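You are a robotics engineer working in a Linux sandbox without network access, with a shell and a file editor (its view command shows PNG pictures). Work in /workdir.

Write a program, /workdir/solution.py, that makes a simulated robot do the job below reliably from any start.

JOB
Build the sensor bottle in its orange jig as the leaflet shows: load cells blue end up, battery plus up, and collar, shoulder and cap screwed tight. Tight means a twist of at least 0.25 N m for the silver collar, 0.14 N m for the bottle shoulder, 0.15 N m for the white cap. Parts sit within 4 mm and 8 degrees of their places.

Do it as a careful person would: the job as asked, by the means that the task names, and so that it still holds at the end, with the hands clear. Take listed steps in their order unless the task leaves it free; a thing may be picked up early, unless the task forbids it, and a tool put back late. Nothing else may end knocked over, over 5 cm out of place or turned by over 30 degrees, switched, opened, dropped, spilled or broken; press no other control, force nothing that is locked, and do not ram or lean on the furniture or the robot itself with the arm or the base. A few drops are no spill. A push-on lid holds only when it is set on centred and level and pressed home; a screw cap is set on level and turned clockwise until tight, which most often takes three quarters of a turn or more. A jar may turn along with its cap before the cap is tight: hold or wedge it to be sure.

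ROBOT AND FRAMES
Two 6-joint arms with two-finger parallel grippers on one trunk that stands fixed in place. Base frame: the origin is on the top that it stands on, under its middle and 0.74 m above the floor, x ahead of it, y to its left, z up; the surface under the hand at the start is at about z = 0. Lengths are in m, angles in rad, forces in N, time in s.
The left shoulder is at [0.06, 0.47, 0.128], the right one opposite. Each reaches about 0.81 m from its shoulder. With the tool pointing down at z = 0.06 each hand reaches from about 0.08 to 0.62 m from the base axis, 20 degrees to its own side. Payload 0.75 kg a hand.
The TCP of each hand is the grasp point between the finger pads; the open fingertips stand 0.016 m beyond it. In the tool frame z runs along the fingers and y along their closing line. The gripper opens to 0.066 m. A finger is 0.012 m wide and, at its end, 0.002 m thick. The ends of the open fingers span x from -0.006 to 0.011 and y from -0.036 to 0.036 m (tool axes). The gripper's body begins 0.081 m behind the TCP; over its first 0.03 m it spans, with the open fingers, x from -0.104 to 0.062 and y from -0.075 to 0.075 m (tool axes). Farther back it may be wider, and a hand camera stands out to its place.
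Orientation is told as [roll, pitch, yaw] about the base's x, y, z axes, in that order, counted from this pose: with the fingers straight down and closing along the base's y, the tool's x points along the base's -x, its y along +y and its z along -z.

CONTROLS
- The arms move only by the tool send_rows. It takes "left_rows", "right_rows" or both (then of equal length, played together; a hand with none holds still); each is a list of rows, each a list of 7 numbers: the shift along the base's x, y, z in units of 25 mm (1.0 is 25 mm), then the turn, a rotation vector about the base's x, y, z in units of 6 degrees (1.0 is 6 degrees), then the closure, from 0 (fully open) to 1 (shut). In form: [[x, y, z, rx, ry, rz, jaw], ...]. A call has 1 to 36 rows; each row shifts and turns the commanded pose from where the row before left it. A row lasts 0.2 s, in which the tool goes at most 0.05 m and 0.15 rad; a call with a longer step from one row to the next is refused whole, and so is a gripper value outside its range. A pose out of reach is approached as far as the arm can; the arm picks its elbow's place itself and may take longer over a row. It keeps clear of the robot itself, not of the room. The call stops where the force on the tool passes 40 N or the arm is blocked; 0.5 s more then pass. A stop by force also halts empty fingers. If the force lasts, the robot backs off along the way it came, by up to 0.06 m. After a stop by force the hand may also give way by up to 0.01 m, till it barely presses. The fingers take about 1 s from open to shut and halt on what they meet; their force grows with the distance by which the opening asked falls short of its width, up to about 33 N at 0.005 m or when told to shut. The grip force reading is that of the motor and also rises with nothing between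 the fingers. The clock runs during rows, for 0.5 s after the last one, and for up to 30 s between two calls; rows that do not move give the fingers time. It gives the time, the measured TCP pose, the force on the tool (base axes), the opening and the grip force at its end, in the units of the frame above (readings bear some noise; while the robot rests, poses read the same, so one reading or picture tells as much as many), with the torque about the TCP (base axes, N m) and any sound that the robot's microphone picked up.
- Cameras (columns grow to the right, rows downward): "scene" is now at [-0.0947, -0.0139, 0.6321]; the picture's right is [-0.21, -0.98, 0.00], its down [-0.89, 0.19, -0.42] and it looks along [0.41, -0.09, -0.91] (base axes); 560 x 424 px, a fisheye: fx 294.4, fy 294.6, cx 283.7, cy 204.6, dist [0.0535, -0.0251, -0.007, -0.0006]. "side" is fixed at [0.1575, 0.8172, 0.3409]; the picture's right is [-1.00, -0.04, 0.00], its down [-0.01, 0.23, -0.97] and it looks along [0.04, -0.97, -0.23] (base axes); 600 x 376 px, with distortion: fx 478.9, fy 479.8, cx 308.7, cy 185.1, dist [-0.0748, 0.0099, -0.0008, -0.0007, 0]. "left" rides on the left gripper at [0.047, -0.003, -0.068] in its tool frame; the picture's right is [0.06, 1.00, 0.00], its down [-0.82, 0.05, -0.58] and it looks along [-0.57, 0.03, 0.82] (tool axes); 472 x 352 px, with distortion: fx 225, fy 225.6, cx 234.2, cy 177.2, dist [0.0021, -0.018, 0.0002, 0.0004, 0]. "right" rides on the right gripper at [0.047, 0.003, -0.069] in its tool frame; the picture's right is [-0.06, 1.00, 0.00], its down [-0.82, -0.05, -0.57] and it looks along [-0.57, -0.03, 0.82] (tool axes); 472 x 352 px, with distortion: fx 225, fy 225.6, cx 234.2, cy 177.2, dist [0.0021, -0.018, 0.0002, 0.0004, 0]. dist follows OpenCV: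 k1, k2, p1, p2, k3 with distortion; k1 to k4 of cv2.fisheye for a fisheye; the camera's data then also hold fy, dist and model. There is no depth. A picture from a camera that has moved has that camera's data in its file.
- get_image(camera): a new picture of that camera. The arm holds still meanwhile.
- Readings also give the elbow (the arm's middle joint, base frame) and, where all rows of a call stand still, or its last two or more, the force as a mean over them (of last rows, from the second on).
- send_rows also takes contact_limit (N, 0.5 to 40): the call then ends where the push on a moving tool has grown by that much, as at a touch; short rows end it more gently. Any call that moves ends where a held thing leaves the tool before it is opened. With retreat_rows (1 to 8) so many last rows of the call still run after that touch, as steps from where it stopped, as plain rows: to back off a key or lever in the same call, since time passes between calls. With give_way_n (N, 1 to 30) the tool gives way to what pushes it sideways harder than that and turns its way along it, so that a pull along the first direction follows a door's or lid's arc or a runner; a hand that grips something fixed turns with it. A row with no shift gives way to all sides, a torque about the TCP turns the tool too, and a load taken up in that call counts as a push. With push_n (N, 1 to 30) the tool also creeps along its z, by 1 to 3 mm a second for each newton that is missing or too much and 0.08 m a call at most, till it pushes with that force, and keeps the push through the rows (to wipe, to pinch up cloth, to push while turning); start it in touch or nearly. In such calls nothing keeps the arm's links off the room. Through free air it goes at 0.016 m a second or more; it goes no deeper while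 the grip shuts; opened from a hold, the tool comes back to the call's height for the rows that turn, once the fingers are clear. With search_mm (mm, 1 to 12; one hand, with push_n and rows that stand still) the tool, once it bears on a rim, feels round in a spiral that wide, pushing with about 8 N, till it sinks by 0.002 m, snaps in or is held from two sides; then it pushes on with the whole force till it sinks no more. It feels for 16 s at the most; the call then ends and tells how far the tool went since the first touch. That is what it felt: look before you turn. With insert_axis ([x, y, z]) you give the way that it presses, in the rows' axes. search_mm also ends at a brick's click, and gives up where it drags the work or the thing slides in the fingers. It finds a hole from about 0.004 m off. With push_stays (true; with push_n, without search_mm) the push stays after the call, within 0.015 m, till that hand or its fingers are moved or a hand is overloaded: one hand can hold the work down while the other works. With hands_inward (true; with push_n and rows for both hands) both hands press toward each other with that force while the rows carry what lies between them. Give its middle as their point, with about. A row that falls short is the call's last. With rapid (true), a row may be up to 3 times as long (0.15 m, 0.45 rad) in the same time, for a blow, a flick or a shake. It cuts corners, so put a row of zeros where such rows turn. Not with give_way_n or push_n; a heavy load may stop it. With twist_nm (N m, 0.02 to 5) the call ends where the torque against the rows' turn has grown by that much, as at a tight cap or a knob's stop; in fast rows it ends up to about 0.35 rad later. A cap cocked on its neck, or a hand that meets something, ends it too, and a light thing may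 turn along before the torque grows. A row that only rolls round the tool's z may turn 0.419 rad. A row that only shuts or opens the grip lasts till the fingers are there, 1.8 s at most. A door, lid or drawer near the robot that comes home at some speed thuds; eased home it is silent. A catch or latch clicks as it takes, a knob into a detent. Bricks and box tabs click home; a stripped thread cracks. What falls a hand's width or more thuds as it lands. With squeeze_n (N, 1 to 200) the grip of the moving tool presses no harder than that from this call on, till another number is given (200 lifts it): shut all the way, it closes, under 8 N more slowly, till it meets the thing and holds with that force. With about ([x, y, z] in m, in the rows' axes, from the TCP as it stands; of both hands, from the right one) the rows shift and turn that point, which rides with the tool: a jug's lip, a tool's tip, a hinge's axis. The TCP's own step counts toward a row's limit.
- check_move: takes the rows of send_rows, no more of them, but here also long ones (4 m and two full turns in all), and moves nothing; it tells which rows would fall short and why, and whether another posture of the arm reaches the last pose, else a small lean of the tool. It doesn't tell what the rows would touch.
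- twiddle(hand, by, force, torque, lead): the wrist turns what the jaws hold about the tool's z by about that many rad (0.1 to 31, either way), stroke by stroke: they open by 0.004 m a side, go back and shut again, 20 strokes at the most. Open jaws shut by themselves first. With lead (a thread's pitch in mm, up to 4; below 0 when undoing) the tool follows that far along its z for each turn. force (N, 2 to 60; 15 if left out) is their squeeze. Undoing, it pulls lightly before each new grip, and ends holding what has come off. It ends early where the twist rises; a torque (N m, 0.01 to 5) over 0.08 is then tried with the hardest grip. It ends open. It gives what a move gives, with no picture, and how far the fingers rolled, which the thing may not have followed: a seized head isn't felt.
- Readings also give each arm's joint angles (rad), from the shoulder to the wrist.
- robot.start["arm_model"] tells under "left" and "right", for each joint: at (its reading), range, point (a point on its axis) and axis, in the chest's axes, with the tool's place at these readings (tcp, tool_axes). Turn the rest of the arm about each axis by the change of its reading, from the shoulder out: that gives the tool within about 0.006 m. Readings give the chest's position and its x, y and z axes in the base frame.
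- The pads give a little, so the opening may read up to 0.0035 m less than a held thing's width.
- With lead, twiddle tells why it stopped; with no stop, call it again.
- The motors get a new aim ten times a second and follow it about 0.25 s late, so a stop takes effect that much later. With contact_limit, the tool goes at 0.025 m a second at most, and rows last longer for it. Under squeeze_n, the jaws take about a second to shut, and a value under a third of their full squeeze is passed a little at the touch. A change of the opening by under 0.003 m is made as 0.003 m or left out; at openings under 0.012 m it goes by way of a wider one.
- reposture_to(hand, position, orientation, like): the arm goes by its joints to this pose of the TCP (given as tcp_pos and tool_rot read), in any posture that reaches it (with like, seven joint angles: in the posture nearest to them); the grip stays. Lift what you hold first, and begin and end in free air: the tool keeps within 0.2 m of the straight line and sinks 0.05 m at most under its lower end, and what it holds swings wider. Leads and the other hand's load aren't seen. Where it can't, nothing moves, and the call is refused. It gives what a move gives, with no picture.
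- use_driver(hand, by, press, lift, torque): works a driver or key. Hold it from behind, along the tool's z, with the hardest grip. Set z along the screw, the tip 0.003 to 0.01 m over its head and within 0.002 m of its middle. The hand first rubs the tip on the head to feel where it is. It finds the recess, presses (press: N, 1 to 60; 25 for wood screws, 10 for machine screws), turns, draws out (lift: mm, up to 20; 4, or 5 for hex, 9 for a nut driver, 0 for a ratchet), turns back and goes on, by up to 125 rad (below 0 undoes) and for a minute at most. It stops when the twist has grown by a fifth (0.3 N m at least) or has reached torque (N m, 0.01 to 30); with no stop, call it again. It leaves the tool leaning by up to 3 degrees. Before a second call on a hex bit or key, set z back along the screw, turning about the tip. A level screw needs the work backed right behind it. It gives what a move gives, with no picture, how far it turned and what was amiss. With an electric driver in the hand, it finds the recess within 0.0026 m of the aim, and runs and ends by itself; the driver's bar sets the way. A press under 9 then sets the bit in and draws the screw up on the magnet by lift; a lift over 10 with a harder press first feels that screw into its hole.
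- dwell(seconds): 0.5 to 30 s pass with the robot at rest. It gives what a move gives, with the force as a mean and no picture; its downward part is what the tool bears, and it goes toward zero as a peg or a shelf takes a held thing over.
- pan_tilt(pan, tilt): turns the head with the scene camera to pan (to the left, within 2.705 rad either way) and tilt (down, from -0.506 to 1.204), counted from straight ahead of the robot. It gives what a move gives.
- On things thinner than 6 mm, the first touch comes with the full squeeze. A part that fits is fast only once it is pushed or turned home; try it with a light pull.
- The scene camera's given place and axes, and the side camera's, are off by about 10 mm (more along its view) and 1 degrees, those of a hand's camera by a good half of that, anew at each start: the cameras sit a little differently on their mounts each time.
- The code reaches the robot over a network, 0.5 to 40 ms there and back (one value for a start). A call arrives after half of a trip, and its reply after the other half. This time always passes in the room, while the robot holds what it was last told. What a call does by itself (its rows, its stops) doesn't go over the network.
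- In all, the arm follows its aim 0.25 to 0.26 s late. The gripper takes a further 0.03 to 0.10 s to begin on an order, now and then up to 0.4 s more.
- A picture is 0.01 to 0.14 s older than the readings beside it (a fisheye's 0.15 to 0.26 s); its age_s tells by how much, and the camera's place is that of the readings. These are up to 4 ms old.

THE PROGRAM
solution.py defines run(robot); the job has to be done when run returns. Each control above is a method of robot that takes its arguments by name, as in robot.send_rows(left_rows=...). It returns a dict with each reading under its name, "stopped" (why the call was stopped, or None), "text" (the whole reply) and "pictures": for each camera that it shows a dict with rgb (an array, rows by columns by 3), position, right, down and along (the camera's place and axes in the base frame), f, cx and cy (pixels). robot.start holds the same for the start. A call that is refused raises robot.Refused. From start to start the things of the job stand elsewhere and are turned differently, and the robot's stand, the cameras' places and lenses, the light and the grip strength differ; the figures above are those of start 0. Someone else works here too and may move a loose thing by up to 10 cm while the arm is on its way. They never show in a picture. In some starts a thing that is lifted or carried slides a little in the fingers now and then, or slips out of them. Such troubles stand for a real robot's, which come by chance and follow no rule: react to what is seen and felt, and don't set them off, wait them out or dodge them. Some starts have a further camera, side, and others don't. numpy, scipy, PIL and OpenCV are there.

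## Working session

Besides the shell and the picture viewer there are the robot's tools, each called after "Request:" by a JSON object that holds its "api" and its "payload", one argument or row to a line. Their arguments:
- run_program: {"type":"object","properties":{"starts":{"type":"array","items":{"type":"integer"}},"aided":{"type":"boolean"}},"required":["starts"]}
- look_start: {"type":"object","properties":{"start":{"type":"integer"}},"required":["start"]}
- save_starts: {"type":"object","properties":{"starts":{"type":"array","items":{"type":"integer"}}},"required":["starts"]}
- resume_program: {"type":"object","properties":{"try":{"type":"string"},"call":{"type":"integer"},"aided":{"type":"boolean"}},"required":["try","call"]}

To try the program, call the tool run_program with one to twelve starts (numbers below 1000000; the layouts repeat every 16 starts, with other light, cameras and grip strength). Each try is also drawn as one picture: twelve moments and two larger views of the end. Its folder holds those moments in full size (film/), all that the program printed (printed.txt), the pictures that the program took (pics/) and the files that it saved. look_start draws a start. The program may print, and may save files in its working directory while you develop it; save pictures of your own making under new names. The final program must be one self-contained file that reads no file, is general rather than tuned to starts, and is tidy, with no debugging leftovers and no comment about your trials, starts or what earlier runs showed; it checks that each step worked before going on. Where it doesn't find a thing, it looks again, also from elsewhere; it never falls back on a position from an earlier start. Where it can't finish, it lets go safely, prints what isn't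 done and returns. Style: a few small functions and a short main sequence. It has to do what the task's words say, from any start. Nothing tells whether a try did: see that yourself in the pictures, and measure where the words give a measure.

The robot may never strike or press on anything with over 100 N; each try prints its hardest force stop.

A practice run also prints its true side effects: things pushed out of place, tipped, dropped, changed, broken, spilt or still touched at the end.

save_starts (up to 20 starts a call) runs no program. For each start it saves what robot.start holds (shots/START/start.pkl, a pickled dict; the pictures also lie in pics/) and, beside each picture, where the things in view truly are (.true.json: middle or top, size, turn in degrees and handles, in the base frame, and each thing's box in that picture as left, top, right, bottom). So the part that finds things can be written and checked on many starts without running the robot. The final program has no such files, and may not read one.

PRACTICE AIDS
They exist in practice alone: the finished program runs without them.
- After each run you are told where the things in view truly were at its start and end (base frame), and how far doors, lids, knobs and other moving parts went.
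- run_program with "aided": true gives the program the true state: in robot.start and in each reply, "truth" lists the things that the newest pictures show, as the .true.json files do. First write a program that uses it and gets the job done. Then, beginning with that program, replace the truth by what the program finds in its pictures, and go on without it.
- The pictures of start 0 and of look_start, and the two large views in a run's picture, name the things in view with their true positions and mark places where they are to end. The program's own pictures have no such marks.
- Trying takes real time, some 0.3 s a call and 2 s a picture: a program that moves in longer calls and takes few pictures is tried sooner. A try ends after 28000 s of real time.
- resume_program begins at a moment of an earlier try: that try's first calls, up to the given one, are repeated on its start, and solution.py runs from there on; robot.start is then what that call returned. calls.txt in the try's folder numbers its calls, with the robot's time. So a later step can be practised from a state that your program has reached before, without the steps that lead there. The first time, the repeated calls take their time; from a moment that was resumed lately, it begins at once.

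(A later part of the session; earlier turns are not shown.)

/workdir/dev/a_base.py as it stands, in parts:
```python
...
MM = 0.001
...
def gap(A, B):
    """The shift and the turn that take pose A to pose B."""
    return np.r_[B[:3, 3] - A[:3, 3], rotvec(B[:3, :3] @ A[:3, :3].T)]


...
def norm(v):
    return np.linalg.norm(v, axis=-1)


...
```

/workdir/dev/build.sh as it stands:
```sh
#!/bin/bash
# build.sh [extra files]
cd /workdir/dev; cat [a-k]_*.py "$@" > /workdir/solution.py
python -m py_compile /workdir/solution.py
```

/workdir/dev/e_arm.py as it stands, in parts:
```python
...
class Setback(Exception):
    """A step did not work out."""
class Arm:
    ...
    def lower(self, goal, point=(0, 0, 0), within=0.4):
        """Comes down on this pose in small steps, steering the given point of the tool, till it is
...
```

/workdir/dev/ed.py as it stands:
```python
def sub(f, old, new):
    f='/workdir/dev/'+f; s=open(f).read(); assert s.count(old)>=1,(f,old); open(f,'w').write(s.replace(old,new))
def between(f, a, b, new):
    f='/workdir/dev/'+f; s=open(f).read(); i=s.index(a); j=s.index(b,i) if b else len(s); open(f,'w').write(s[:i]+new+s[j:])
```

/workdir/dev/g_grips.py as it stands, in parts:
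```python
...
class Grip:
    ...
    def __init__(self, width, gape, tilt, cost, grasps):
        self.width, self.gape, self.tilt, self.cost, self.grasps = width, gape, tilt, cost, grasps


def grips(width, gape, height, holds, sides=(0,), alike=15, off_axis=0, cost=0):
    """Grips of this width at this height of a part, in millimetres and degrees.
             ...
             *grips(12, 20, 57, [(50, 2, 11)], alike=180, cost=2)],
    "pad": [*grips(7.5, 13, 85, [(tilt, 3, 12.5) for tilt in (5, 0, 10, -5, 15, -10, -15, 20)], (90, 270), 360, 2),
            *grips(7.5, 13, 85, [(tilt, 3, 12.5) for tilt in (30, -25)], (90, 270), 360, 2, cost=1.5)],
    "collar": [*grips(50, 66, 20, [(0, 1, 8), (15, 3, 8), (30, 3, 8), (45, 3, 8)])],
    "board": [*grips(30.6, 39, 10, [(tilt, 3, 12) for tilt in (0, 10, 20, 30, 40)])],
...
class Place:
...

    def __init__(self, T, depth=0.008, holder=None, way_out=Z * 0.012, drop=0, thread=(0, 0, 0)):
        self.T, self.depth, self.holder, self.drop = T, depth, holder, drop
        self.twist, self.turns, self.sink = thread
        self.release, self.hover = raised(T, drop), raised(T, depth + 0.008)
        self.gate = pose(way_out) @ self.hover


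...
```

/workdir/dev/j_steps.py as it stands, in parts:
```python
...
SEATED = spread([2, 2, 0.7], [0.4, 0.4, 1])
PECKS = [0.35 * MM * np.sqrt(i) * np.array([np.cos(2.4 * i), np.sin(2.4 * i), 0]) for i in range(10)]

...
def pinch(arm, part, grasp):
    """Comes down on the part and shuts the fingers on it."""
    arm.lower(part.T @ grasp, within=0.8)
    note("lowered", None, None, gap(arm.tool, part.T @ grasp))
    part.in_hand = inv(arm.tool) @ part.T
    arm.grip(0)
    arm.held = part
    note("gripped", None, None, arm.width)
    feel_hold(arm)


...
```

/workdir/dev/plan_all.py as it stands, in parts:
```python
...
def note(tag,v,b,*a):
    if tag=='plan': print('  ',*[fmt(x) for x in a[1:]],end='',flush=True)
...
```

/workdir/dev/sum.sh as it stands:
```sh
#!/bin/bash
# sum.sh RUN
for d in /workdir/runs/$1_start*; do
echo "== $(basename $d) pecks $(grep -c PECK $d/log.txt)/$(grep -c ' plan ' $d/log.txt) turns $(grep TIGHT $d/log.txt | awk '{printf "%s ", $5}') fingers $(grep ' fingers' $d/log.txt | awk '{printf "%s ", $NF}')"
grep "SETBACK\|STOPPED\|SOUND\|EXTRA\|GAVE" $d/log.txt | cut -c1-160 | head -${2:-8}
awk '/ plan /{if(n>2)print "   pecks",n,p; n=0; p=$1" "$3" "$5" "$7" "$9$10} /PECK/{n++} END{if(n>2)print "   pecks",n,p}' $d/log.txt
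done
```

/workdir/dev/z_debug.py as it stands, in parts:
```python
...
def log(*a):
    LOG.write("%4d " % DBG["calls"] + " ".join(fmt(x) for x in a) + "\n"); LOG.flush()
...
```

View /tmp/p.png

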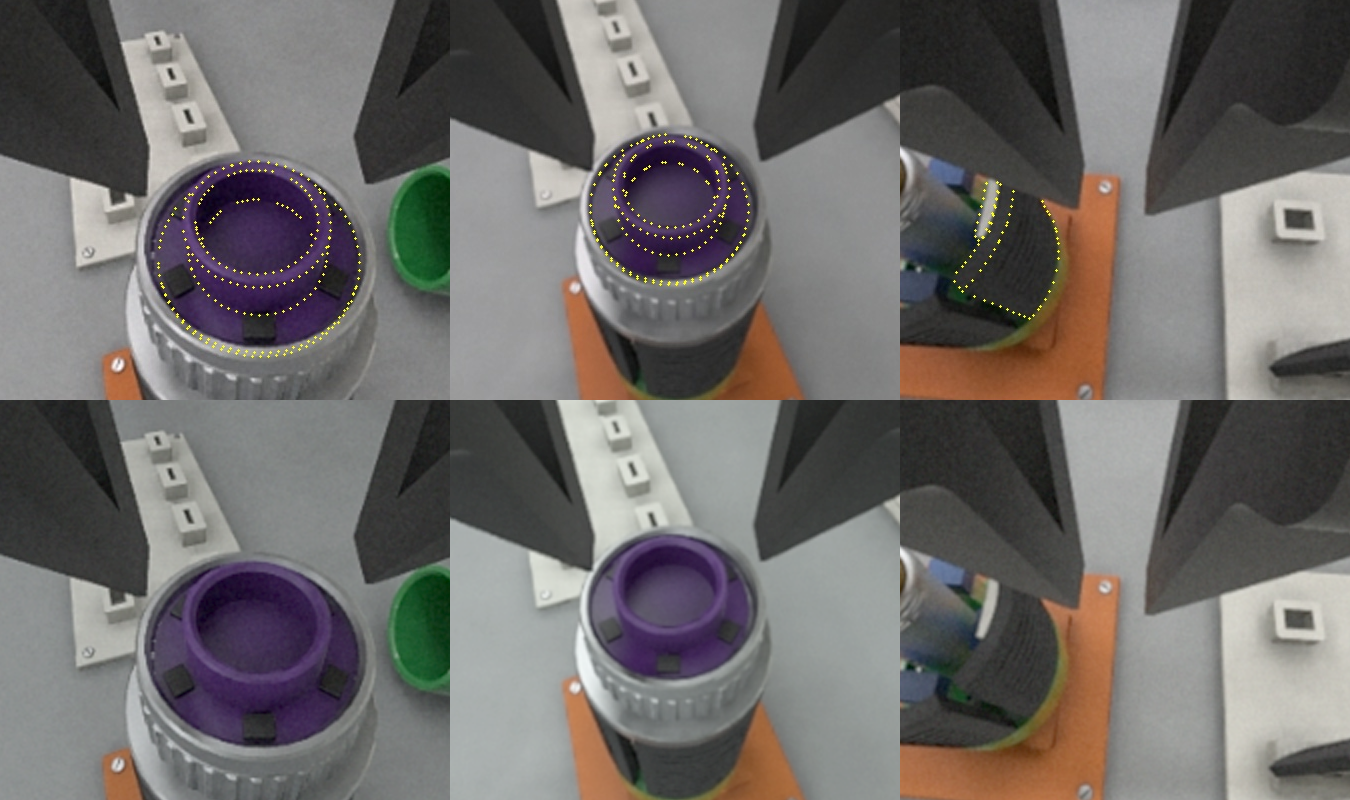

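```bash
cd /workdir/dev; python - <<'EOF'
from ed import *
between('g_grips.py','    "pad": [*grips(','    "collar"','''    "pad": [*grips(7.5, 13, 85, [(tilt, 3, 12.5) for tilt in (15, 20, 10, 5, 0)], (90, 270), 360, 2),
            *grips(7.5, 13, 85, [(tilt, 3, 12.5) for tilt in (-5, 30)], (90, 270), 360, 2, cost=0.9),
            *grips(7.5, 13, 85, [(tilt, 3, 12.5) for tilt in (-10, -25)], (90, 270), 360, 2, cost=2.2)],
''')
sub('g_grips.py','def __init__(self, T, depth=0.008,','def __init__(self, T, depth=0.025,')
sub('j_steps.py','PECKS = [0.35 * MM * np.sqrt(i) * np.array([np.cos(2.4 * i), np.sin(2.4 * i), 0]) for i in range(10)]','PECKS = [0.45 * MM * np.sqrt(i) * np.array([np.cos(2.4 * i), np.sin(2.4 * i), 0]) for i in range(12)]')
sub('j_steps.py','''    arm.lower(part.T @ grasp, within=0.8)
    note("lowered", None, None, gap(arm.tool, part.T @ grasp))
''','''    if arm.lower(part.T @ grasp, within=0.8) > 3 * MM:
        raise Setback(f"the fingers do not get round the {part.kind}")
    note("lowered", None, None, gap(arm.tool, part.T @ grasp))
''')
EOF
cat plan_all.py; time CAL=1 python plan_all.py all 0 1 2 3 4 5 6 7 8 9 10 11 12 13 14 15 2>&1 | cut -c1-420
```

```text
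exec(open('/workdir/dev/off.py').read())
class Stub(Fake):
    def __init__(s,n): s.start,L=pickle.load(open(f'/workdir/surveys/{n}.pkl','rb')); s.pic=L[1][0]
    def pan_tilt(s,**k): pass
    def dwell(s,**k): pass
    def get_image(s,camera): return {'pictures':{'scene':s.pic}}
def note(tag,v,b,*a):
    if tag=='plan': print('  ',*[fmt(x) for x in a[1:]],end='',flush=True)
def surveyed(n):
    bench=Bench(Stub(n))
    for a in bench.arms: a.q=PARKED.copy()
    survey(bench)
    runs=['042_start32','042_start40','041_start6','042_start46','042_start35','041_start3']
    if 'CAL' in os.environ:
        other=restore(states_of(runs[(int(os.environ['CAL'])+n)%6])[0],Fake(0))
        for a,b in zip(bench.arms,other.arms): a.calibration.errors=b.calibration.errors
    return bench
def checkpoint(*a): pass
def find(bench,kind,part=None): return part
def install(bench,part,target):
    t0=time.time()
    if sys.argv[1]=='all' or part.kind in sys.argv[1]:
        text=[]
        globals()['note']=lambda tag,v,b,*a: text.append(' '.join(fmt(x) for x in a[1:]))
        try:
            while part.place is not target:
                place=Planner(bench,part).first_leg(target).place; part.place,part.T=place,place.T
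        except Setback as e: text.append('FAIL %s'%e)
        if len(text)>1 or 'FAIL' in text[0] or float(text[0].split()[0])>LIM: print('  ',part.kind,' | '.join(text),'%.0fs'%(time.time()-t0),flush=True)
    part.place,part.T=target,raised(target.T,-target.sink)
LIM=2.2
if __name__=='__main__':
  for n in map(int,sys.argv[2:]):
    bench=surveyed(n); print('LAYOUT',n,[k for k in LOOKS if not bench.all(k)])
    build(bench,["weight","cell","pad",*(s[0] for s in STACK)])
Still running in the background as job /tmp/bash_jobs.1000/b81ff03ae6e1 (pid 8498).
```

```bash
cd /workdir/runs; cat > ../dev/slides.py <<'EOF'
import glob,re,sys,numpy as np
first=sys.argv[1]
for f in sorted(glob.glob('/workdir/runs/*/log.txt')):
    if f.split('/')[3][:3]<first: continue
    out=[];n=0;fresh=False
    for l in open(f):
        if ' gripped ' in l: fresh=True
        if ' line_up' in l:
            m=re.findall(r'(\w+) \[\[([^]]*)\] mm \[([^]]*)\] deg',l)
            if not m: continue
            k,a,b=m[-1]; a=np.array(a.split(),float); b=np.array(b.split(),float)
            n+=fresh
            if abs(a[2])>2.5 or np.linalg.norm(b[:2])>5: out.append('%s%s@%s z%.1f t%.0f'%(k,'' if fresh else '*',l.split()[0],a[2],np.linalg.norm(b[:2])))
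            fresh=False
    if n: print(f.split('/')[3],n,out[:7])
EOF
python ../dev/slides.py 028; grep -l "left the tool" */log.txt
```

```text
038_start2 4 []
039_start2 1 []
041_start3 6 []
041_start6 17 []
042_start32 17 []
042_start35 7 ['cell@104 z0.6 t6']
042_start40 18 []
042_start46 8 []
043_start36 19 ['cap@1701 z-2.8 t4']
043_start37 13 ['cell@106 z1.2 t7']
043_start42 17 ['shoulder*@980 z3.2 t0']
043_start44 17 ['shoulder@949 z2.9 t3']
043_start47 17 []
043_start51 18 []
026_start0/log.txt
043_start42/log.txt
```

```bash
cat /tmp/bash_jobs.1000/b81ff03ae6e1/stdout | tail -n +36 | sed 's/direct/D/g; s/right/R/g; s/left/L/g'; cat /tmp/bash_jobs.1000/b81ff03ae6e1/stderr; grep -B12 -A2 "left the tool" /workdir/runs/026_start0/log.txt | cut -c1-170 | head -24
```

```text
LAYOUT 0 []
   cell 2.54 R w12 t40 -> D 1s
   shoulder 5.39 L w62 t-90 -> [380 -37] lying | 2.63 L w26 t-64 -> [100 140] up | 0.22 R w26 t20 -> D 19s
LAYOUT 1 []
   cell 2.78 R w12 t40 -> D 1s
   shoulder 5.14 R w62 t-109 -> [137 140] lying | 2.61 L w26 t74 -> [120  60] up | 0.14 R w26 t0 -> D 18s
LAYOUT 2 []
   shoulder 2.38 R w26 t74 -> [140 -40] up | 0.10 L w26 t0 -> D 5s
LAYOUT 3 []
   cell 2.96 L w12 t22 -> [ 303 -103] up | 0.80 R w12 t-12 -> D 1s
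   shoulder 4.95 R w62 t-109 -> [ 83 120] lying | 2.39 L w26 t74 -> [140 -40] up | 0.10 R w26 t0 -> D 17s
LAYOUT 4 []
   cell 3.17 L w12 t22 -> [287 -70] up | 0.89 R w12 t22 -> D 1s
   board 4.09 R w31 t40 -> D 1s
   shoulder 5.05 R w62 t-109 -> [157 140] lying | 2.52 L w26 t74 -> [140  60] up | 0.10 R w26 t0 -> D 20s
LAYOUT 5 []
   cell 2.86 R w12 t40 -> D 1s
   shoulder 5.10 R w62 t-109 -> [120  97] lying | 2.62 L w26 t74 -> [120  60] up | 0.10 R w26 t0 -> D 21s
   ring 2.95 R w42 t20 -> D 0s
LAYOUT 6 []
   cell 3.06 L w12 t-12 -> [237 -70] up | 0.90 R w12 t22 -> D 2s
   shoulder 3.32 L w26 t74 -> [120  60] up | 0.10 R w26 t0 -> D 14s
LAYOUT 7 []
   cell 2.70 R w12 t40 -> D 2s
   shoulder 5.04 L w62 t109 -> [400  37] lying | 2.53 R w26 t-64 -> [ 180 -180] up | 0.14 R w26 t0 -> D 14s
LAYOUT 8 []
   cell 3.14 L w12 t22 -> [286 -70] up | 0.89 R w12 t22 -> D 2s
   shoulder 5.23 R w62 t-109 -> [103  40] lying | 2.60 L w26 t74 -> [140  40] up | 0.10 R w26 t0 -> D 29s
LAYOUT 9 []
   shoulder 4.96 R w62 t109 -> [320 -17] lying | 2.64 L w26 t-64 -> [320  20] up | 0.10 R w26 t0 -> D 17s
LAYOUT 10 []
   shoulder 4.86 L w62 t109 -> [140 137] lying | 2.52 L w26 t74 -> [440  20] up | 0.23 R w26 t20 -> D 14s
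LAYOUT 11 []
   shoulder 5.10 R w62 t109 -> [120 -97] lying | 2.71 R w26 t74 -> [ 120 -140] up | 0.11 R w26 t0 -> D 23s
LAYOUT 12 []
   shoulder 5.06 R w62 t109 -> [380 -17] lying | 2.53 L w26 t-64 -> [100 140] up | 0.11 L w26 t0 -> D 15s
LAYOUT 13 []
   cell 2.83 R w12 t40 -> D 1s
   shoulder 5.05 R w62 t109 -> [ 120 -177] lying | 2.69 R w26 t74 -> [ 120 -140] up | 0.14 R w26 t0 -> D 20s
LAYOUT 14 []
   board 2.61 R w31 t20 -> D 2s
   shoulder 2.66 R w26 t74 -> [300 160] up | 0.22 L w26 t20 -> D 5s
LAYOUT 15 []
   board 3.32 R w31 t30 -> D 2s
   shoulder 5.15 R w62 t109 -> [143 -80] lying | 2.72 R w26 t74 -> [180 -80] up | 0.22 R w26 t20 -> D 23s

real	14m3.447s
user	14m3.469s
sys	0m0.503s
 156 twist q6 147.9 [0, 0, 0, 0, 0, 0] -0.12 [0.7, 1.4, -0.6] [-1.4 -5.9 -1.1] ['stopped in row 24 (right hand): the torque grew by the amount asked; the commanded pose i
 157 rest q6 147.7 [0, 0, -1, 0, 1, 3] -0.05 [0.7, 1.7, 0.3] [-1.4 -6.  -1.3] []
 158 open q6 147.6 [0, 0, -1, 1, 2, 5] -0.10 [0.1, 2.5, 0.4] [-1.2 -5.9 -1.3] []
 159 back q6 48.0 [1, 1, -4, 1, 8, -2] -0.10 [2.3, 6.6, 2.0] [ 0.1 -3.1 -1.8] []
 160 shut q6 47.9 [-2, 0, -4, 4, 8, 1] -0.12 [2.8, 6.5, 0.9] [-0.3 -2.9 -1.9] []
 161 turn q6 52.4 [-1, 1, -4, 2, 10, 27] 0.44 [2.2, 3.5, 1.4] [-0.4 -2.9 -2. ] []
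 162 turn q6 58.0 [-5, 1, -4, 5, 8, 34] 0.67 [2.3, 4.3, 0.4] [-1.5 -2.8 -2.1] []
 163 turn q6 64.6 [-7, 1, -5, 0, 6, 23] 0.29 [0.1, 2.3, 0.3] [-3.8 -2.7 -2. ] []
 164 turn q6 70.5 [-11, 1, -4, -3, 5, 25] 0.39 [-0.7, 1.5, -0.3] [-5.8 -2.  -1.9] []
 165 turn q6 76.1 [-13, 1, -4, -4, 5, 31] 0.57 [-1.1, -1.5, 0.6] [-7.2 -1.6 -1.8] []
 166 turn q6 83.1 [-14, 1, -3, -5, 4, 15] 0.00 [-1.0, 5.2, 3.9] [-7.8 -1.4 -1.2] []
 167 turn q6 89.0 [-14, 4, -5, -6, 7, 17] 0.17 [-1.1, -0.6, 0.0] [-8.  -1.5 -0.6] []
 168 STOPPED send_rows stopped in row 1 (right hand): the held thing left the tool; the commanded pose is now the measured one
 168 turn q6 95.4 [0, 0, 0, 0, 0, 0] 0.01 [2.0, 2.7, 1.7] [-4.  -1.1  1.9] ['stopped in row 1 (right hand): the held thing left the tool; the commanded pose is now the me
 169 turn q6 101.0 [0, 0, 0, -4, 2, 8] 0.08 [-0.1, 2.4, 1.6] [-4.7 -0.5  1.9] []
 170 turn q6 106.7 [0, 1, -1, -4, 3, 13] 0.10 [2.1, 3.8, 3.0] [-4.7 -0.6  1.9] []
```

```bash
cd /workdir/dev; ./build.sh z_debug.py
```

```text
(no output)
```

Request:
{"api": "run_program", "payload": {
  "starts": [37,49,50,55,57,59,61,62],
  "aided": true
}}

```text
start 37: the program ran to its end; ended at 2524 s after 2583 calls; force stops 0; side effects: none; picture: runs/045_start37/film.png
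truly, at the start (base frame, m): load cell middle [0.225, 0.227, 0.038], turned 0.0 degrees; black grip pad middle [0.281, 0.227, 0.051], turned 180.0 degrees; load cell middle [0.225, 0.172, 0.038], turned 0.0 degrees; black grip pad middle [0.281, 0.172, 0.051], turned 180.0 degrees; load cell middle [0.225, 0.117, 0.038], turned 0.0 degrees; black grip pad middle [0.281, 0.117, 0.051], turned 180.0 degrees; load cell middle [0.225, 0.062, 0.038], turned 0.0 degrees; black grip pad middle [0.281, 0.062, 0.051], turned 180.0 degrees; brass weight middle [0.32, -0.175, 0.062], turned -90.0 degrees; purple sensor board middle [0.137, -0.079, 0.007], turned -81.0 degrees; yellow battery middle [0.273, -0.333, 0.011], turned -31.0 degrees; teal light ring middle [0.181, -0.358, 0.005], turned -13.0 degrees; silver collar middle [0.381, 0.089, 0.015], turned -173.0 degrees; bottle shoulder middle [0.233, -0.234, 0.025], turned -112.0 degrees; white cap middle [0.148, -0.213, 0.009], turned 43.0 degrees; bottle frame middle [0.255, -0.07, 0.066], turned -90.0 degrees
truly, at the end (base frame, m): load cell middle [0.239, -0.07, 0.058], turned 179.0 degrees; black grip pad middle [0.281, -0.071, 0.072], turned -2.0 degrees; load cell middle [0.255, -0.053, 0.058], turned -91.0 degrees; black grip pad middle [0.229, -0.069, 0.072], turned 178.0 degrees; load cell middle [0.255, -0.087, 0.058], turned -91.0 degrees; black grip pad middle [0.255, -0.096, 0.072], turned -90.0 degrees; load cell middle [0.271, -0.07, 0.058], turned -1.0 degrees; black grip pad middle [0.256, -0.044, 0.072], turned 88.0 degrees; brass weight middle [0.254, -0.07, 0.082], turned -55.0 degrees; purple sensor board middle [0.256, -0.07, 0.147], turned -149.0 degrees; teal light ring middle [0.255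, -0.07, 0.186], turned -150.0 degrees; silver collar middle [0.255, -0.07, 0.131], turned 144.0 degrees; bottle shoulder middle [0.255, -0.07, 0.163], turned 164.0 degrees; white cap middle [0.255, -0.07, 0.198], turned 17.0 degrees; oscilloscope scale knob middle [0.509, -0.595, 0.115], turned to 0.0 degrees (shut 0.0, open 270.0); oscilloscope level knob middle [0.506, -0.615, 0.072], turned to 0.0 degrees (shut 0.0, open 270.0)
truly, parts that move: oscilloscope scale knob turns from 0 (shut) to 270 (open) degrees: 0 at the start, 0 to 0 on the way, 0 at the end; oscilloscope power button slides from 0 (shut) to 2 (open) mm: -0 at the start, -0 to -0 on the way, -0 at the end; oscilloscope time knob turns from 0 (shut) to 270 (open) degrees: 0 at the start, 0 to 0 on the way, 0 at the end; oscilloscope level knob turns from 0 (shut) to 270 (open) degrees: 0 at the start, 0 to 0 on the way, 0 at the end

start 49: the program ran to its end; ended at 2586 s after 2918 calls; force stops 0; side effects: sb shoulder is still touched; picture: runs/045_start49/film.png
truly, at the start (base frame, m): load cell middle [0.225, 0.277, 0.038], turned 0.0 degrees; black grip pad middle [0.281, 0.277, 0.051], turned 180.0 degrees; load cell middle [0.225, 0.222, 0.038], turned 0.0 degrees; black grip pad middle [0.281, 0.222, 0.051], turned 180.0 degrees; load cell middle [0.225, 0.167, 0.038], turned 0.0 degrees; black grip pad middle [0.281, 0.167, 0.051], turned 180.0 degrees; load cell middle [0.225, 0.112, 0.038], turned 0.0 degrees; black grip pad middle [0.281, 0.112, 0.051], turned 180.0 degrees; brass weight middle [0.32, -0.125, 0.062], turned -90.0 degrees; purple sensor board middle [0.381, 0.012, 0.007], turned 135.0 degrees; yellow battery middle [0.397,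 -0.059, 0.011], turned -1.0 degrees; teal light ring middle [0.106, -0.047, 0.005], turned -2.0 degrees; silver collar middle [0.023, -0.248, 0.015], turned 31.0 degrees; bottle shoulder middle [0.269, -0.312, 0.025], turned -138.0 degrees; white cap middle [0.185, -0.118, 0.009], turned 29.0 degrees; bottle frame middle [0.255, -0.02, 0.066], turned -90.0 degrees
truly, at the end (base frame, m): load cell middle [0.272, -0.02, 0.058], turned 0.0 degrees; black grip pad middle [0.281, -0.02, 0.072], turned -1.0 degrees; load cell middle [0.239, -0.02, 0.058], turned -180.0 degrees; black grip pad middle [0.255, 0.006, 0.072], turned 90.0 degrees; load cell middle [0.255, -0.004, 0.058], turned -90.0 degrees; black grip pad middle [0.229, -0.02, 0.072], turned 180.0 degrees; load cell middle [0.255, -0.037, 0.058], turned 90.0 degrees; black grip pad middle [0.255, -0.046, 0.072], turned -90.0 degrees; brass weight middle [0.255, -0.02, 0.082], turned -63.0 degrees; purple sensor board middle [0.255, -0.02, 0.147], turned 137.0 degrees; yellow battery middle [0.256, -0.02, 0.153], turned -10.0 degrees; teal light ring middle [0.106, -0.047, 0.005], turned -2.0 degrees; silver collar middle [0.255, -0.02, 0.131], turned -28.0 degrees; bottle shoulder middle [0.124, 0.059, 0.071], turned -5.0 degrees; white cap middle [0.185, -0.118, 0.009], turned 29.0 degrees; bottle frame middle [0.255, -0.02, 0.066], turned -90.0 degrees
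truly, parts that move: oscilloscope scale knob turns from 0 (shut) to 270 (open) degrees: 0 at the start, 0 to 0 on the way, 0 at the end; oscilloscope power button slides from 0 (shut) to 2 (open) mm: -0 at the start, -0 to -0 on the way, -0 at the end
Stopped, as the shoulder does not go into its place.  Not done: shoulder, ring, cap.

start 50: the program ran to its end; ended at 1598 s after 1451 calls; force stops 0; side effects: none; picture: runs/045_start50/film.png
truly, at the start (base frame, m): load cell middle [0.225, 0.378, 0.038], turned 0.0 degrees; black grip pad middle [0.281, 0.378, 0.051], turned 180.0 degrees; load cell middle [0.225, 0.323, 0.038], turned 0.0 degrees; black grip pad middle [0.281, 0.322, 0.051], turned 180.0 degrees; load cell middle [0.225, 0.268, 0.038], turned 0.0 degrees; black grip pad middle [0.281, 0.268, 0.051], turned 180.0 degrees; load cell middle [0.225, 0.213, 0.038], turned 0.0 degrees; black grip pad middle [0.281, 0.212, 0.051], turned 180.0 degrees; brass weight middle [0.32, -0.025, 0.062], turned -90.0 degrees; purple sensor board middle [0.089, -0.09, 0.007], turned -52.0 degrees; yellow battery middle [0.294, -0.14, 0.011], turned -60.0 degrees; teal light ring middle [0.237, -0.089, 0.005], turned 83.0 degrees; silver collar middle [0.129, 0.051, 0.015], turned -132.0 degrees; bottle shoulder middle [0.159, -0.324, 0.025], turned -63.0 degrees; white cap middle [0.452, -0.103, 0.009], turned 63.0 degrees; oscilloscope time knob middle [0.504, -0.486, 0.115], turned to 0.0 degrees (shut 0.0, open 270.0)
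truly, at the end (base frame, m): load cell middle [0.238, 0.08, 0.058], turned 179.0 degrees; black grip pad middle [0.256, 0.106, 0.072], turned 89.0 degrees; load cell middle [0.255, 0.064, 0.058], turned -91.0 degrees; black grip pad middle [0.281, 0.079, 0.072], turned 0.0 degrees; load cell middle [0.271, 0.08, 0.058], turned -1.0 degrees; black grip pad middle [0.255, 0.054, 0.072], turned -91.0 degrees; load cell middle [0.255, 0.097, 0.058], turned -91.0 degrees; black grip pad middle [0.229, 0.08, 0.072], turned 179.0 degrees; brass weight middle [0.255, 0.08, 0.082], turned -117.0 degrees; purple sensor board middle [0.254, 0.08, 0.147], turned -1.0 degrees; yellow battery middle [0.254, 0.081, 0.153], turned -66.0 degrees; teal light ring middle [0.255, 0.079, 0.186], turned 98.0 degrees; silver collar middle [0.255, 0.08, 0.131], turned -86.0 degrees; bottle shoulder middle [0.255, 0.08, 0.163], turned 48.0 degrees; white cap middle [0.255, 0.08, 0.198], turned 108.0 degrees; oscilloscope time knob middle [0.504, -0.486, 0.115], turned to 0.0 degrees (shut 0.0, open 270.0)
truly, parts that move: oscilloscope time knob turns from 0 (shut) to 270 (open) degrees: 0 at the start, 0 to 0 on the way, 0 at the end; oscilloscope scale knob turns from 0 (shut) to 270 (open) degrees: 0 at the start, 0 to 0 on the way, 0 at the end; oscilloscope level knob turns from 0 (shut) to 270 (open) degrees: 0 at the start, 0 to 0 on the way, 0 at the end; oscilloscope power button slides from 0 (shut) to 2 (open) mm: -0 at the start, -0 to -0 on the way, -0 at the end

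start 55: the program ran to its end; ended at 1559 s after 1362 calls; force stops 0; side effects: none; picture: runs/045_start55/film.png
truly, at the start (base frame, m): load cell middle [0.225, 0.277, 0.038], turned 0.0 degrees; black grip pad middle [0.281, 0.277, 0.051], turned 180.0 degrees; load cell middle [0.225, 0.222, 0.038], turned 0.0 degrees; black grip pad middle [0.281, 0.222, 0.051], turned 180.0 degrees; load cell middle [0.225, 0.167, 0.038], turned 0.0 degrees; black grip pad middle [0.281, 0.167, 0.051], turned 180.0 degrees; load cell middle [0.225, 0.112, 0.038], turned 0.0 degrees; black grip pad middle [0.281, 0.112, 0.051], turned 180.0 degrees; brass weight middle [0.32, -0.125, 0.062], turned -90.0 degrees; purple sensor board middle [0.219, -0.235, 0.007], turned 66.0 degrees; yellow battery middle [0.422, -0.139, 0.011], turned 110.0 degrees; teal light ring middle [0.144, -0.025, 0.005], turned -167.0 degrees; silver collar middle [0.136, -0.19, 0.015], turned -176.0 degrees; bottle shoulder middle [0.418, 0.066, 0.025], turned 44.0 degrees; white cap middle [0.431, -0.277, 0.009], turned -141.0 degrees; bottle frame middle [0.255, -0.02, 0.066], turned -90.0 degrees
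truly, at the end (base frame, m): load cell middle [0.238, -0.02, 0.058], turned 179.0 degrees; black grip pad middle [0.281, -0.021, 0.072], turned -2.0 degrees; load cell middle [0.271, -0.021, 0.058], turned -1.0 degrees; black grip pad middle [0.256, 0.006, 0.072], turned 89.0 degrees; load cell middle [0.255, -0.004, 0.058], turned -91.0 degrees; black grip pad middle [0.229, -0.02, 0.072], turned 179.0 degrees; load cell middle [0.255, -0.037, 0.058], turned 89.0 degrees; black grip pad middle [0.254, -0.046, 0.072], turned -90.0 degrees; brass weight middle [0.255, -0.02, 0.082], turned -77.0 degrees; purple sensor board middle [0.256, -0.02, 0.147], turned 81.0 degrees; yellow battery middle [0.256, -0.02, 0.153], turned 108.0 degrees; teal light ring middle [0.255, -0.02, 0.185], turned 115.0 degrees; silver collar middle [0.255, -0.02, 0.131], turned 166.0 degrees; bottle shoulder middle [0.255, -0.02, 0.163], turned 165.0 degrees; white cap middle [0.255, -0.02, 0.198], turned -153.0 degrees; oscilloscope scale knob middle [0.509, -0.545, 0.115], turned to 0.0 degrees (shut 0.0, open 270.0)
truly, parts that move: oscilloscope scale knob turns from 0 (shut) to 270 (open) degrees: 0 at the start, 0 to 0 on the way, 0 at the end; oscilloscope power button slides from 0 (shut) to 2 (open) mm: -0 at the start, -0 to -0 on the way, -0 at the end

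start 57: the program ran to its end; ended at 2490 s after 2513 calls; force stops 0; side effects: none; picture: runs/045_start57/film.png
truly, at the start (base frame, m): load cell middle [0.175, 0.277, 0.038], turned 0.0 degrees; black grip pad middle [0.231, 0.277, 0.051], turned 180.0 degrees; load cell middle [0.175, 0.222, 0.038], turned 0.0 degrees; black grip pad middle [0.231, 0.222, 0.051], turned 180.0 degrees; load cell middle [0.175, 0.167, 0.038], turned 0.0 degrees; black grip pad middle [0.231, 0.167, 0.051], turned 180.0 degrees; load cell middle [0.175, 0.112, 0.038], turned 0.0 degrees; black grip pad middle [0.231, 0.112, 0.051], turned 180.0 degrees; brass weight middle [0.27, -0.125, 0.062], turned -90.0 degrees; purple sensor board middle [0.195, -0.3, 0.007], turned 27.0 degrees; yellow battery middle [0.319, -0.228, 0.011], turned -30.0 degrees; teal light ring middle [0.397, -0.22, 0.005], turned -94.0 degrees; silver collar middle [0.101, -0.257, 0.015], turned 41.0 degrees; bottle shoulder middle [0.082, -0.089, 0.025], turned 86.0 degrees; white cap middle [0.332, -0.064, 0.009], turned -165.0 degrees; bottle leaflet middle [0.5, 0.059, 0.133], turned -93.0 degrees
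truly, at the end (base frame, m): load cell middle [0.222, -0.02, 0.058], turned -1.0 degrees; black grip pad middle [0.231, -0.021, 0.072], turned -1.0 degrees; load cell middle [0.189, -0.02, 0.058], turned 179.0 degrees; black grip pad middle [0.206, 0.005, 0.072], turned 89.0 degrees; load cell middle [0.205, -0.004, 0.058], turned -91.0 degrees; black grip pad middle [0.179, -0.02, 0.072], turned 179.0 degrees; load cell middle [0.205, -0.037, 0.058], turned 89.0 degrees; black grip pad middle [0.205, -0.046, 0.072], turned -91.0 degrees; brass weight middle [0.205, -0.02, 0.082], turned -78.0 degrees; purple sensor board middle [0.204, -0.02, 0.147], turned 56.0 degrees; yellow battery middle [0.204, -0.02, 0.153], turned -31.0 degrees; teal light ring middle [0.205, -0.02, 0.185], turned -25.0 degrees; silver collar middle [0.205, -0.02, 0.131], turned 24.0 degrees; bottle shoulder middle [0.205, -0.02, 0.163], turned 70.0 degrees; white cap middle [0.205, -0.02, 0.198], turned -101.0 degrees; oscilloscope scale knob middle [0.459, -0.545, 0.115], turned to 0.0 degrees (shut 0.0, open 270.0)
truly, parts that move: oscilloscope scale knob turns from 0 (shut) to 270 (open) degrees: 0 at the start, 0 to 0 on the way, 0 at the end; oscilloscope power button slides from 0 (shut) to 2 (open) mm: -0 at the start, -0 to -0 on the way, -0 at the end

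start 59: the program ran to its end; ended at 1604 s after 1450 calls; force stops 0; side effects: none; picture: runs/045_start59/film.png
truly, at the start (base frame, m): load cell middle [0.225, 0.277, 0.038], turned 0.0 degrees; black grip pad middle [0.281, 0.277, 0.051], turned 180.0 degrees; load cell middle [0.225, 0.222, 0.038], turned 0.0 degrees; black grip pad middle [0.281, 0.222, 0.051], turned 180.0 degrees; load cell middle [0.225, 0.167, 0.038], turned 0.0 degrees; black grip pad middle [0.281, 0.167, 0.051], turned 180.0 degrees; load cell middle [0.225, 0.112, 0.038], turned 0.0 degrees; black grip pad middle [0.281, 0.112, 0.051], turned 180.0 degrees; brass weight middle [0.32, -0.125, 0.062], turned -90.0 degrees; purple sensor board middle [0.329, -0.352, 0.007], turned -30.0 degrees; yellow battery middle [0.419, -0.192, 0.011], turned -85.0 degrees; teal light ring middle [0.308, -0.27, 0.005], turned 10.0 degrees; silver collar middle [0.389, -0.056, 0.015], turned -80.0 degrees; bottle shoulder middle [0.154, -0.055, 0.025], turned 12.0 degrees; white cap middle [0.233, -0.416, 0.009], turned -82.0 degrees; bottle frame middle [0.255, -0.02, 0.066], turned -90.0 degrees
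truly, at the end (base frame, m): load cell middle [0.239, -0.02, 0.058], turned 179.0 degrees; black grip pad middle [0.281, -0.021, 0.072], turned -2.0 degrees; load cell middle [0.271, -0.021, 0.058], turned -1.0 degrees; black grip pad middle [0.256, 0.006, 0.072], turned 89.0 degrees; load cell middle [0.255, -0.004, 0.058], turned -91.0 degrees; black grip pad middle [0.229, -0.02, 0.072], turned 178.0 degrees; load cell middle [0.255, -0.037, 0.058], turned 89.0 degrees; black grip pad middle [0.254, -0.046, 0.072], turned -92.0 degrees; brass weight middle [0.254, -0.02, 0.082], turned -76.0 degrees; purple sensor board middle [0.256, -0.02, 0.147], turned 21.0 degrees; yellow battery middle [0.255, -0.02, 0.153], turned -135.0 degrees; teal light ring middle [0.254, -0.02, 0.186], turned 33.0 degrees; silver collar middle [0.255, -0.02, 0.131], turned -80.0 degrees; bottle shoulder middle [0.255, -0.02, 0.163], turned 3.0 degrees; white cap middle [0.255, -0.02, 0.198], turned 143.0 degrees; oscilloscope scale knob middle [0.509, -0.545, 0.115], turned to 0.0 degrees (shut 0.0, open 270.0)
truly, parts that move: oscilloscope scale knob turns from 0 (shut) to 270 (open) degrees: 0 at the start, 0 to 0 on the way, 0 at the end; oscilloscope power button slides from 0 (shut) to 2 (open) mm: -0 at the start, -0 to -0 on the way, -0 at the end; oscilloscope level knob turns from 0 (shut) to 270 (open) degrees: 0 at the start, 0 to 0 on the way, 0 at the end

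start 61: the program ran to its end; ended at 1678 s after 1448 calls; force stops 0; side effects: none; picture: runs/045_start61/film.png
truly, at the start (base frame, m): load cell middle [0.225, 0.277, 0.038], turned 0.0 degrees; black grip pad middle [0.281, 0.277, 0.051], turned 180.0 degrees; load cell middle [0.225, 0.222, 0.038], turned 0.0 degrees; black grip pad middle [0.281, 0.222, 0.051], turned 180.0 degrees; load cell middle [0.225, 0.167, 0.038], turned 0.0 degrees; black grip pad middle [0.281, 0.167, 0.051], turned 180.0 degrees; load cell middle [0.225, 0.112, 0.038], turned 0.0 degrees; black grip pad middle [0.281, 0.112, 0.051], turned 180.0 degrees; brass weight middle [0.32, -0.125, 0.062], turned -90.0 degrees; purple sensor board middle [0.438, -0.371, 0.007], turned -126.0 degrees; yellow battery middle [0.16, 0.022, 0.011], turned -5.0 degrees; teal light ring middle [0.37, -0.064, 0.005], turned 116.0 degrees; silver collar middle [0.377, 0.038, 0.015], turned -53.0 degrees; bottle shoulder middle [0.17, -0.107, 0.025], turned 25.0 degrees; white cap middle [0.257, -0.143, 0.009], turned -19.0 degrees; bottle frame middle [0.255, -0.02, 0.066], turned -90.0 degrees
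truly, at the end (base frame, m): load cell middle [0.272, -0.02, 0.058], turned -1.0 degrees; black grip pad middle [0.281, -0.021, 0.072], turned -1.0 degrees; load cell middle [0.239, -0.02, 0.058], turned 179.0 degrees; black grip pad middle [0.229, -0.02, 0.072], turned 179.0 degrees; load cell middle [0.255, -0.004, 0.058], turned -91.0 degrees; black grip pad middle [0.255, 0.006, 0.072], turned 88.0 degrees; load cell middle [0.255, -0.037, 0.058], turned 89.0 degrees; black grip pad middle [0.255, -0.046, 0.072], turned -92.0 degrees; brass weight middle [0.255, -0.02, 0.082], turned -60.0 degrees; purple sensor board middle [0.254, -0.02, 0.147], turned -124.0 degrees; yellow battery middle [0.255, -0.02, 0.153], turned -53.0 degrees; teal light ring middle [0.255, -0.02, 0.185], turned 158.0 degrees; silver collar middle [0.255, -0.02, 0.131], turned -107.0 degrees; bottle shoulder middle [0.255, -0.02, 0.163], turned 62.0 degrees; white cap middle [0.255, -0.02, 0.198], turned 14.0 degrees; oscilloscope scale knob middle [0.509, -0.545, 0.115], turned to 0.0 degrees (shut 0.0, open 270.0)
truly, parts that move: oscilloscope scale knob turns from 0 (shut) to 270 (open) degrees: 0 at the start, 0 to 0 on the way, 0 at the end

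start 62: the program ran to its end; ended at 1568 s after 1415 calls; force stops 0; side effects: none; picture: runs/045_start62/film.png
truly, at the start (base frame, m): load cell middle [0.125, 0.278, 0.038], turned 0.0 degrees; black grip pad middle [0.181, 0.277, 0.051], turned 180.0 degrees; load cell middle [0.125, 0.223, 0.038], turned 0.0 degrees; black grip pad middle [0.181, 0.222, 0.051], turned 180.0 degrees; load cell middle [0.125, 0.168, 0.038], turned 0.0 degrees; black grip pad middle [0.181, 0.168, 0.051], turned 180.0 degrees; load cell middle [0.125, 0.113, 0.038], turned 0.0 degrees; black grip pad middle [0.181, 0.112, 0.051], turned 180.0 degrees; brass weight middle [0.22, -0.125, 0.062], turned -90.0 degrees; purple sensor board middle [0.124, -0.317, 0.007], turned 20.0 degrees; yellow battery middle [-0.003, -0.129, 0.011], turned 166.0 degrees; teal light ring middle [0.284, -0.254, 0.005], turned -75.0 degrees; silver collar middle [0.313, 0.062, 0.015], turned 108.0 degrees; bottle shoulder middle [-0.073, -0.176, 0.025], turned -41.0 degrees; white cap middle [-0.064, -0.322, 0.009], turned -86.0 degrees; bottle leaflet middle [0.481, 0.038, 0.133], turned -90.0 degrees
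truly, at the end (base frame, m): load cell middle [0.171, -0.019, 0.058], turned 0.0 degrees; black grip pad middle [0.181, -0.02, 0.072], turned 1.0 degrees; load cell middle [0.155, -0.036, 0.058], turned -90.0 degrees; black grip pad middle [0.155, 0.006, 0.072], turned 90.0 degrees; load cell middle [0.139, -0.02, 0.058], turned 0.0 degrees; black grip pad middle [0.155, -0.046, 0.072], turned -90.0 degrees; load cell middle [0.155, -0.003, 0.058], turned -90.0 degrees; black grip pad middle [0.129, -0.02, 0.072], turned 180.0 degrees; brass weight middle [0.155, -0.02, 0.082], turned -78.0 degrees; purple sensor board middle [0.155, -0.02, 0.147], turned -115.0 degrees; yellow battery middle [0.155, -0.02, 0.153], turned 157.0 degrees; teal light ring middle [0.155, -0.02, 0.186], turned -47.0 degrees; silver collar middle [0.155, -0.02, 0.131], turned 80.0 degrees; bottle shoulder middle [0.155, -0.02, 0.163], turned -80.0 degrees; white cap middle [0.155, -0.02, 0.198], turned -169.0 degrees; oscilloscope scale knob middle [0.409, -0.545, 0.115], turned to 0.0 degrees (shut 0.0, open 270.0)
truly, parts that move: oscilloscope scale knob turns from 0 (shut) to 270 (open) degrees: 0 at the start, 0 to 0 on the way, 0 at the end; oscilloscope power button slides from 0 (shut) to 2 (open) mm: -0 at the start, -0 to -0 on the way, -0 at the end
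```

```bash
cd /workdir; dev/sum.sh 045 12 | cut -c1-150; python dev/slides.py 045
```

```text
== 045_start37 pecks 74/19 turns 3.07 2.01 2.04  fingers 1.00/237 1.00/216 0)] 
 831 SETBACK the fingers do not hold the battery [([0.297, -0.409, 0.011], -35.0, 0)]
1229 SETBACK the shoulder does not go into its place [([0.103, 0.135, 0.073], -158.0, 1)]
1482 SETBACK the shoulder does not go into its place [([0.104, 0.135, 0.073], -157.0, 1)]
1715 SETBACK the shoulder does not go into its place [([0.103, 0.136, 0.071], -157.0, 1)]
1968 SETBACK the shoulder does not go into its place [([0.103, 0.135, 0.071], -158.0, 1)]
   pecks 57 957 shoulder left t-64 [100140]
== 045_start49 pecks 110/14 turns 3.05  fingers 1.00/217 1.00/249 
1212 SETBACK the shoulder does not go into its place [([0.124, 0.063, 0.071], -7.0, 2)]
1467 SETBACK the shoulder does not go into its place [([0.123, 0.063, 0.074], -5.0, 5)]
1728 SETBACK the shoulder does not go into its place [([0.125, 0.059, 0.075], -7.0, 1)]
1980 SETBACK the shoulder does not go into its place [([0.122, 0.06, 0.073], -3.0, 2)]
2200 SETBACK the shoulder does not go into its place [([0.123, 0.06, 0.073], -3.0, 2)]
2441 SETBACK the shoulder does not go into its place [([0.122, 0.06, 0.073], -4.0, 2)]
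2672 SETBACK the shoulder does not go into its place [([0.122, 0.06, 0.073], -5.0, 2)]
2672 GAVE UP the shoulder does not go into its place
   pecks 96 925 shoulder left t74 [12060]
== 045_start50 pecks 20/16 turns 3.05 1.99 2.90  fingers 1.00/236 1.00/237 
  93 SETBACK the weight is not seen in its place [([0.255, 0.081, 0.082], -117.0, 0)]
   pecks 4 348 pad left t15 direct
== 045_start55 pecks 19/17 turns 3.09 2.00 2.04  fingers 1.00/218 1.00/221 
== 045_start57 pecks 68/17 turns 3.05 2.00 2.96  fingers 1.00/211 1.00/252 0)] 0)] 
 841 SETBACK the board is not seen in its place [([0.205, -0.021, 0.147], 57.0, 0)]
1221 SETBACK the shoulder does not go into its place [([0.314, 0.014, 0.071], 87.0, 2)]
1458 SETBACK the shoulder does not go into its place [([0.334, 0.094, 0.071], 86.0, 4)]
1712 SETBACK the shoulder does not go into its place [([0.334, 0.094, 0.073], 86.0, 1)]
1948 SETBACK the shoulder does not go into its place [([0.333, 0.097, 0.069], 86.0, 2)]
2102 SETBACK the fingers do not hold the shoulder [([0.205, -0.02, 0.166], 110.0, 0)]
2117 SETBACK the fingers do not hold the shoulder [([0.205, -0.02, 0.166], 110.0, 0)]
   pecks 49 947 shoulder left t-64 [32020]
== 045_start59 pecks 23/17 turns 3.04 2.01 2.12  fingers 1.00/257 0.99/253 
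   pecks 3 345 pad right t20 direct
   pecks 3 745 board right t0 direct
== 045_start61 pecks 19/19 turns 3.11 2.00 2.21  fingers 1.00/236 1.00/233 0)] 105)] 
 835 SETBACK the fingers do not hold the battery [([0.176, -0.028, 0.011], 12.0, 0)]
 897 SETBACK the fingers do not get round the shoulder [([0.165, -0.094, 0.027], 76.0, 105)]
   pecks 3 263 pad right t20 direct
== 045_start62 pecks 18/16 turns 3.05 1.99 2.09  fingers 1.00/206 1.00/242 
   pecks 3 932 shoulder left t20 direct
045_start37 18 []
045_start49 14 ['cell@263 z1.0 t5']
045_start50 16 []
045_start55 17 []
045_start57 17 ['pad@385 z-4.1 t2', 'ring*@2243 z-0.7 t10']
045_start59 17 []
045_start61 17 []
045_start62 16 []
```

```bash
cd /workdir/runs; awk '$1>=925 && $1<=1000' 045_start49/log.txt | cut -c1-150 | grep -v "   step" | head -24; awk '$1>=955 && $1<=985' 045_start49/log.txt | grep "   step" | head -24
```

```text
 925 plan shoulder 2.75 left w26 t74 -> [120  60] up
 931 spot shoulder [[ 0.1 14.2  1.2] mm [-0.3  0.2  4. ] deg] 0.96/169
 935 spot shoulder [[-0.9  0.2  1.5] mm [ 0.1 -1.8 -0.1] deg] 0.94/179
 946 lowered [[ 0.5 -1.5 -0.6] mm [ 0.3 -0.3  0.2] deg]
 947 gripped 27.70
 951 line_up shoulder [[ 0.6 -3.8 -1.2] mm [-2.2 -0.6 -0.3] deg] 0.16/31
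 952 spot shoulder [[  7.7 -12.    0.3] mm [-9.5 -7.6 -0.7] deg] 0.67/141
 954 line_up shoulder [[ 0.3 -0.7  0. ] mm [-0.4 -0.3 -0.1] deg] 0.20/38
 955 spot shoulder [[ 9.1 -6.1  1.7] mm [ -4.  -10.   -1.1] deg] 0.71/131
 965 mouth [[-0.  -1.2 26.3] mm [-1.6 -4.9 -1.7] deg]
 972 PECK shoulder height 5.9 [[-2.7 -2.9  5.9] mm [-1.   0.6  0. ] deg] [-4.5, 0.8, 14.3]
 976 line_up shoulder [[-0.2  2.5  0.3] mm [1.7 0.5 0.1] deg] 0.71/132
 985 mouth [[-0.8  0.1 26.2] mm [ 0.2 -0.1 -0.3] deg]
 992 PECK shoulder height 4.3 [[-2.9 -2.6  4.3] mm [-0.7  0.6 -0.2] deg] [-3.9, 1.2, 12.6]
 997 line_up shoulder [[ 2.3  3.2 -0.2] mm [ 1.9 -1.2 -0.2] deg] 0.62/135
 956    step h 2.3 drop 4.3 sunk 10.1 pressing -0.8 fz 1.3
 957    step h 2.5 drop 0.0 sunk -0.2 pressing -0.8 fz 0.8
 958    step h 2.5 drop 0.9 sunk -0.0 pressing 0.1 fz 1.1
 959    step h 1.4 drop 0.9 sunk 1.1 pressing 0.0 fz 1.5
 960    step h 1.4 drop 0.0 sunk 0.0 pressing 0.0 fz 1.5
 961    step h 1.5 drop 0.8 sunk -0.0 pressing 0.8 fz 1.5
 962    step h 1.4 drop 0.8 sunk 0.1 pressing 1.5 fz 0.9
 963    step h 1.4 drop 0.8 sunk -0.0 pressing 2.3 fz 1.7
 964    step h 1.0 drop 0.8 sunk 0.4 pressing 2.6 fz 2.2
 965    step h 0.3 drop 0.8 sunk 0.7 pressing 2.7 fz 2.3
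 966    step h 23.3 drop 6.0 sunk 7.0 pressing -2.7 fz 1.6
 967    step h 17.7 drop 6.0 sunk 5.7 pressing -2.7 fz 1.8
 968    step h 11.3 drop 6.0 sunk 6.3 pressing -2.7 fz 1.9
 969    step h 10.8 drop 4.0 sunk 0.5 pressing 0.7 fz 6.3
 970    step h 10.7 drop 3.8 sunk 0.1 pressing 4.4 fz 10.0
 971    step h 10.3 drop 3.7 sunk 0.4 pressing 7.7 fz 13.6
 972    step h 9.9 drop 3.6 sunk 0.4 pressing 10.8 fz 14.3
 977    step h 11.2 drop 3.8 sunk -0.3 pressing -3.0 fz 1.8
 978    step h 8.7 drop 3.9 sunk 2.4 pressing -1.9 fz 1.5
 979    step h 5.8 drop 3.1 sunk 3.0 pressing -1.9 fz 2.8
 980    step h 3.4 drop 2.0 sunk 2.4 pressing -1.9 fz 2.5
 981    step h 3.0 drop 1.2 sunk 0.4 pressing -1.1 fz 2.8
 982    step h 2.1 drop 1.1 sunk 0.9 pressing -1.1 fz 2.4
 983    step h 1.0 drop 0.8 sunk 1.1 pressing -1.1 fz 1.7
```

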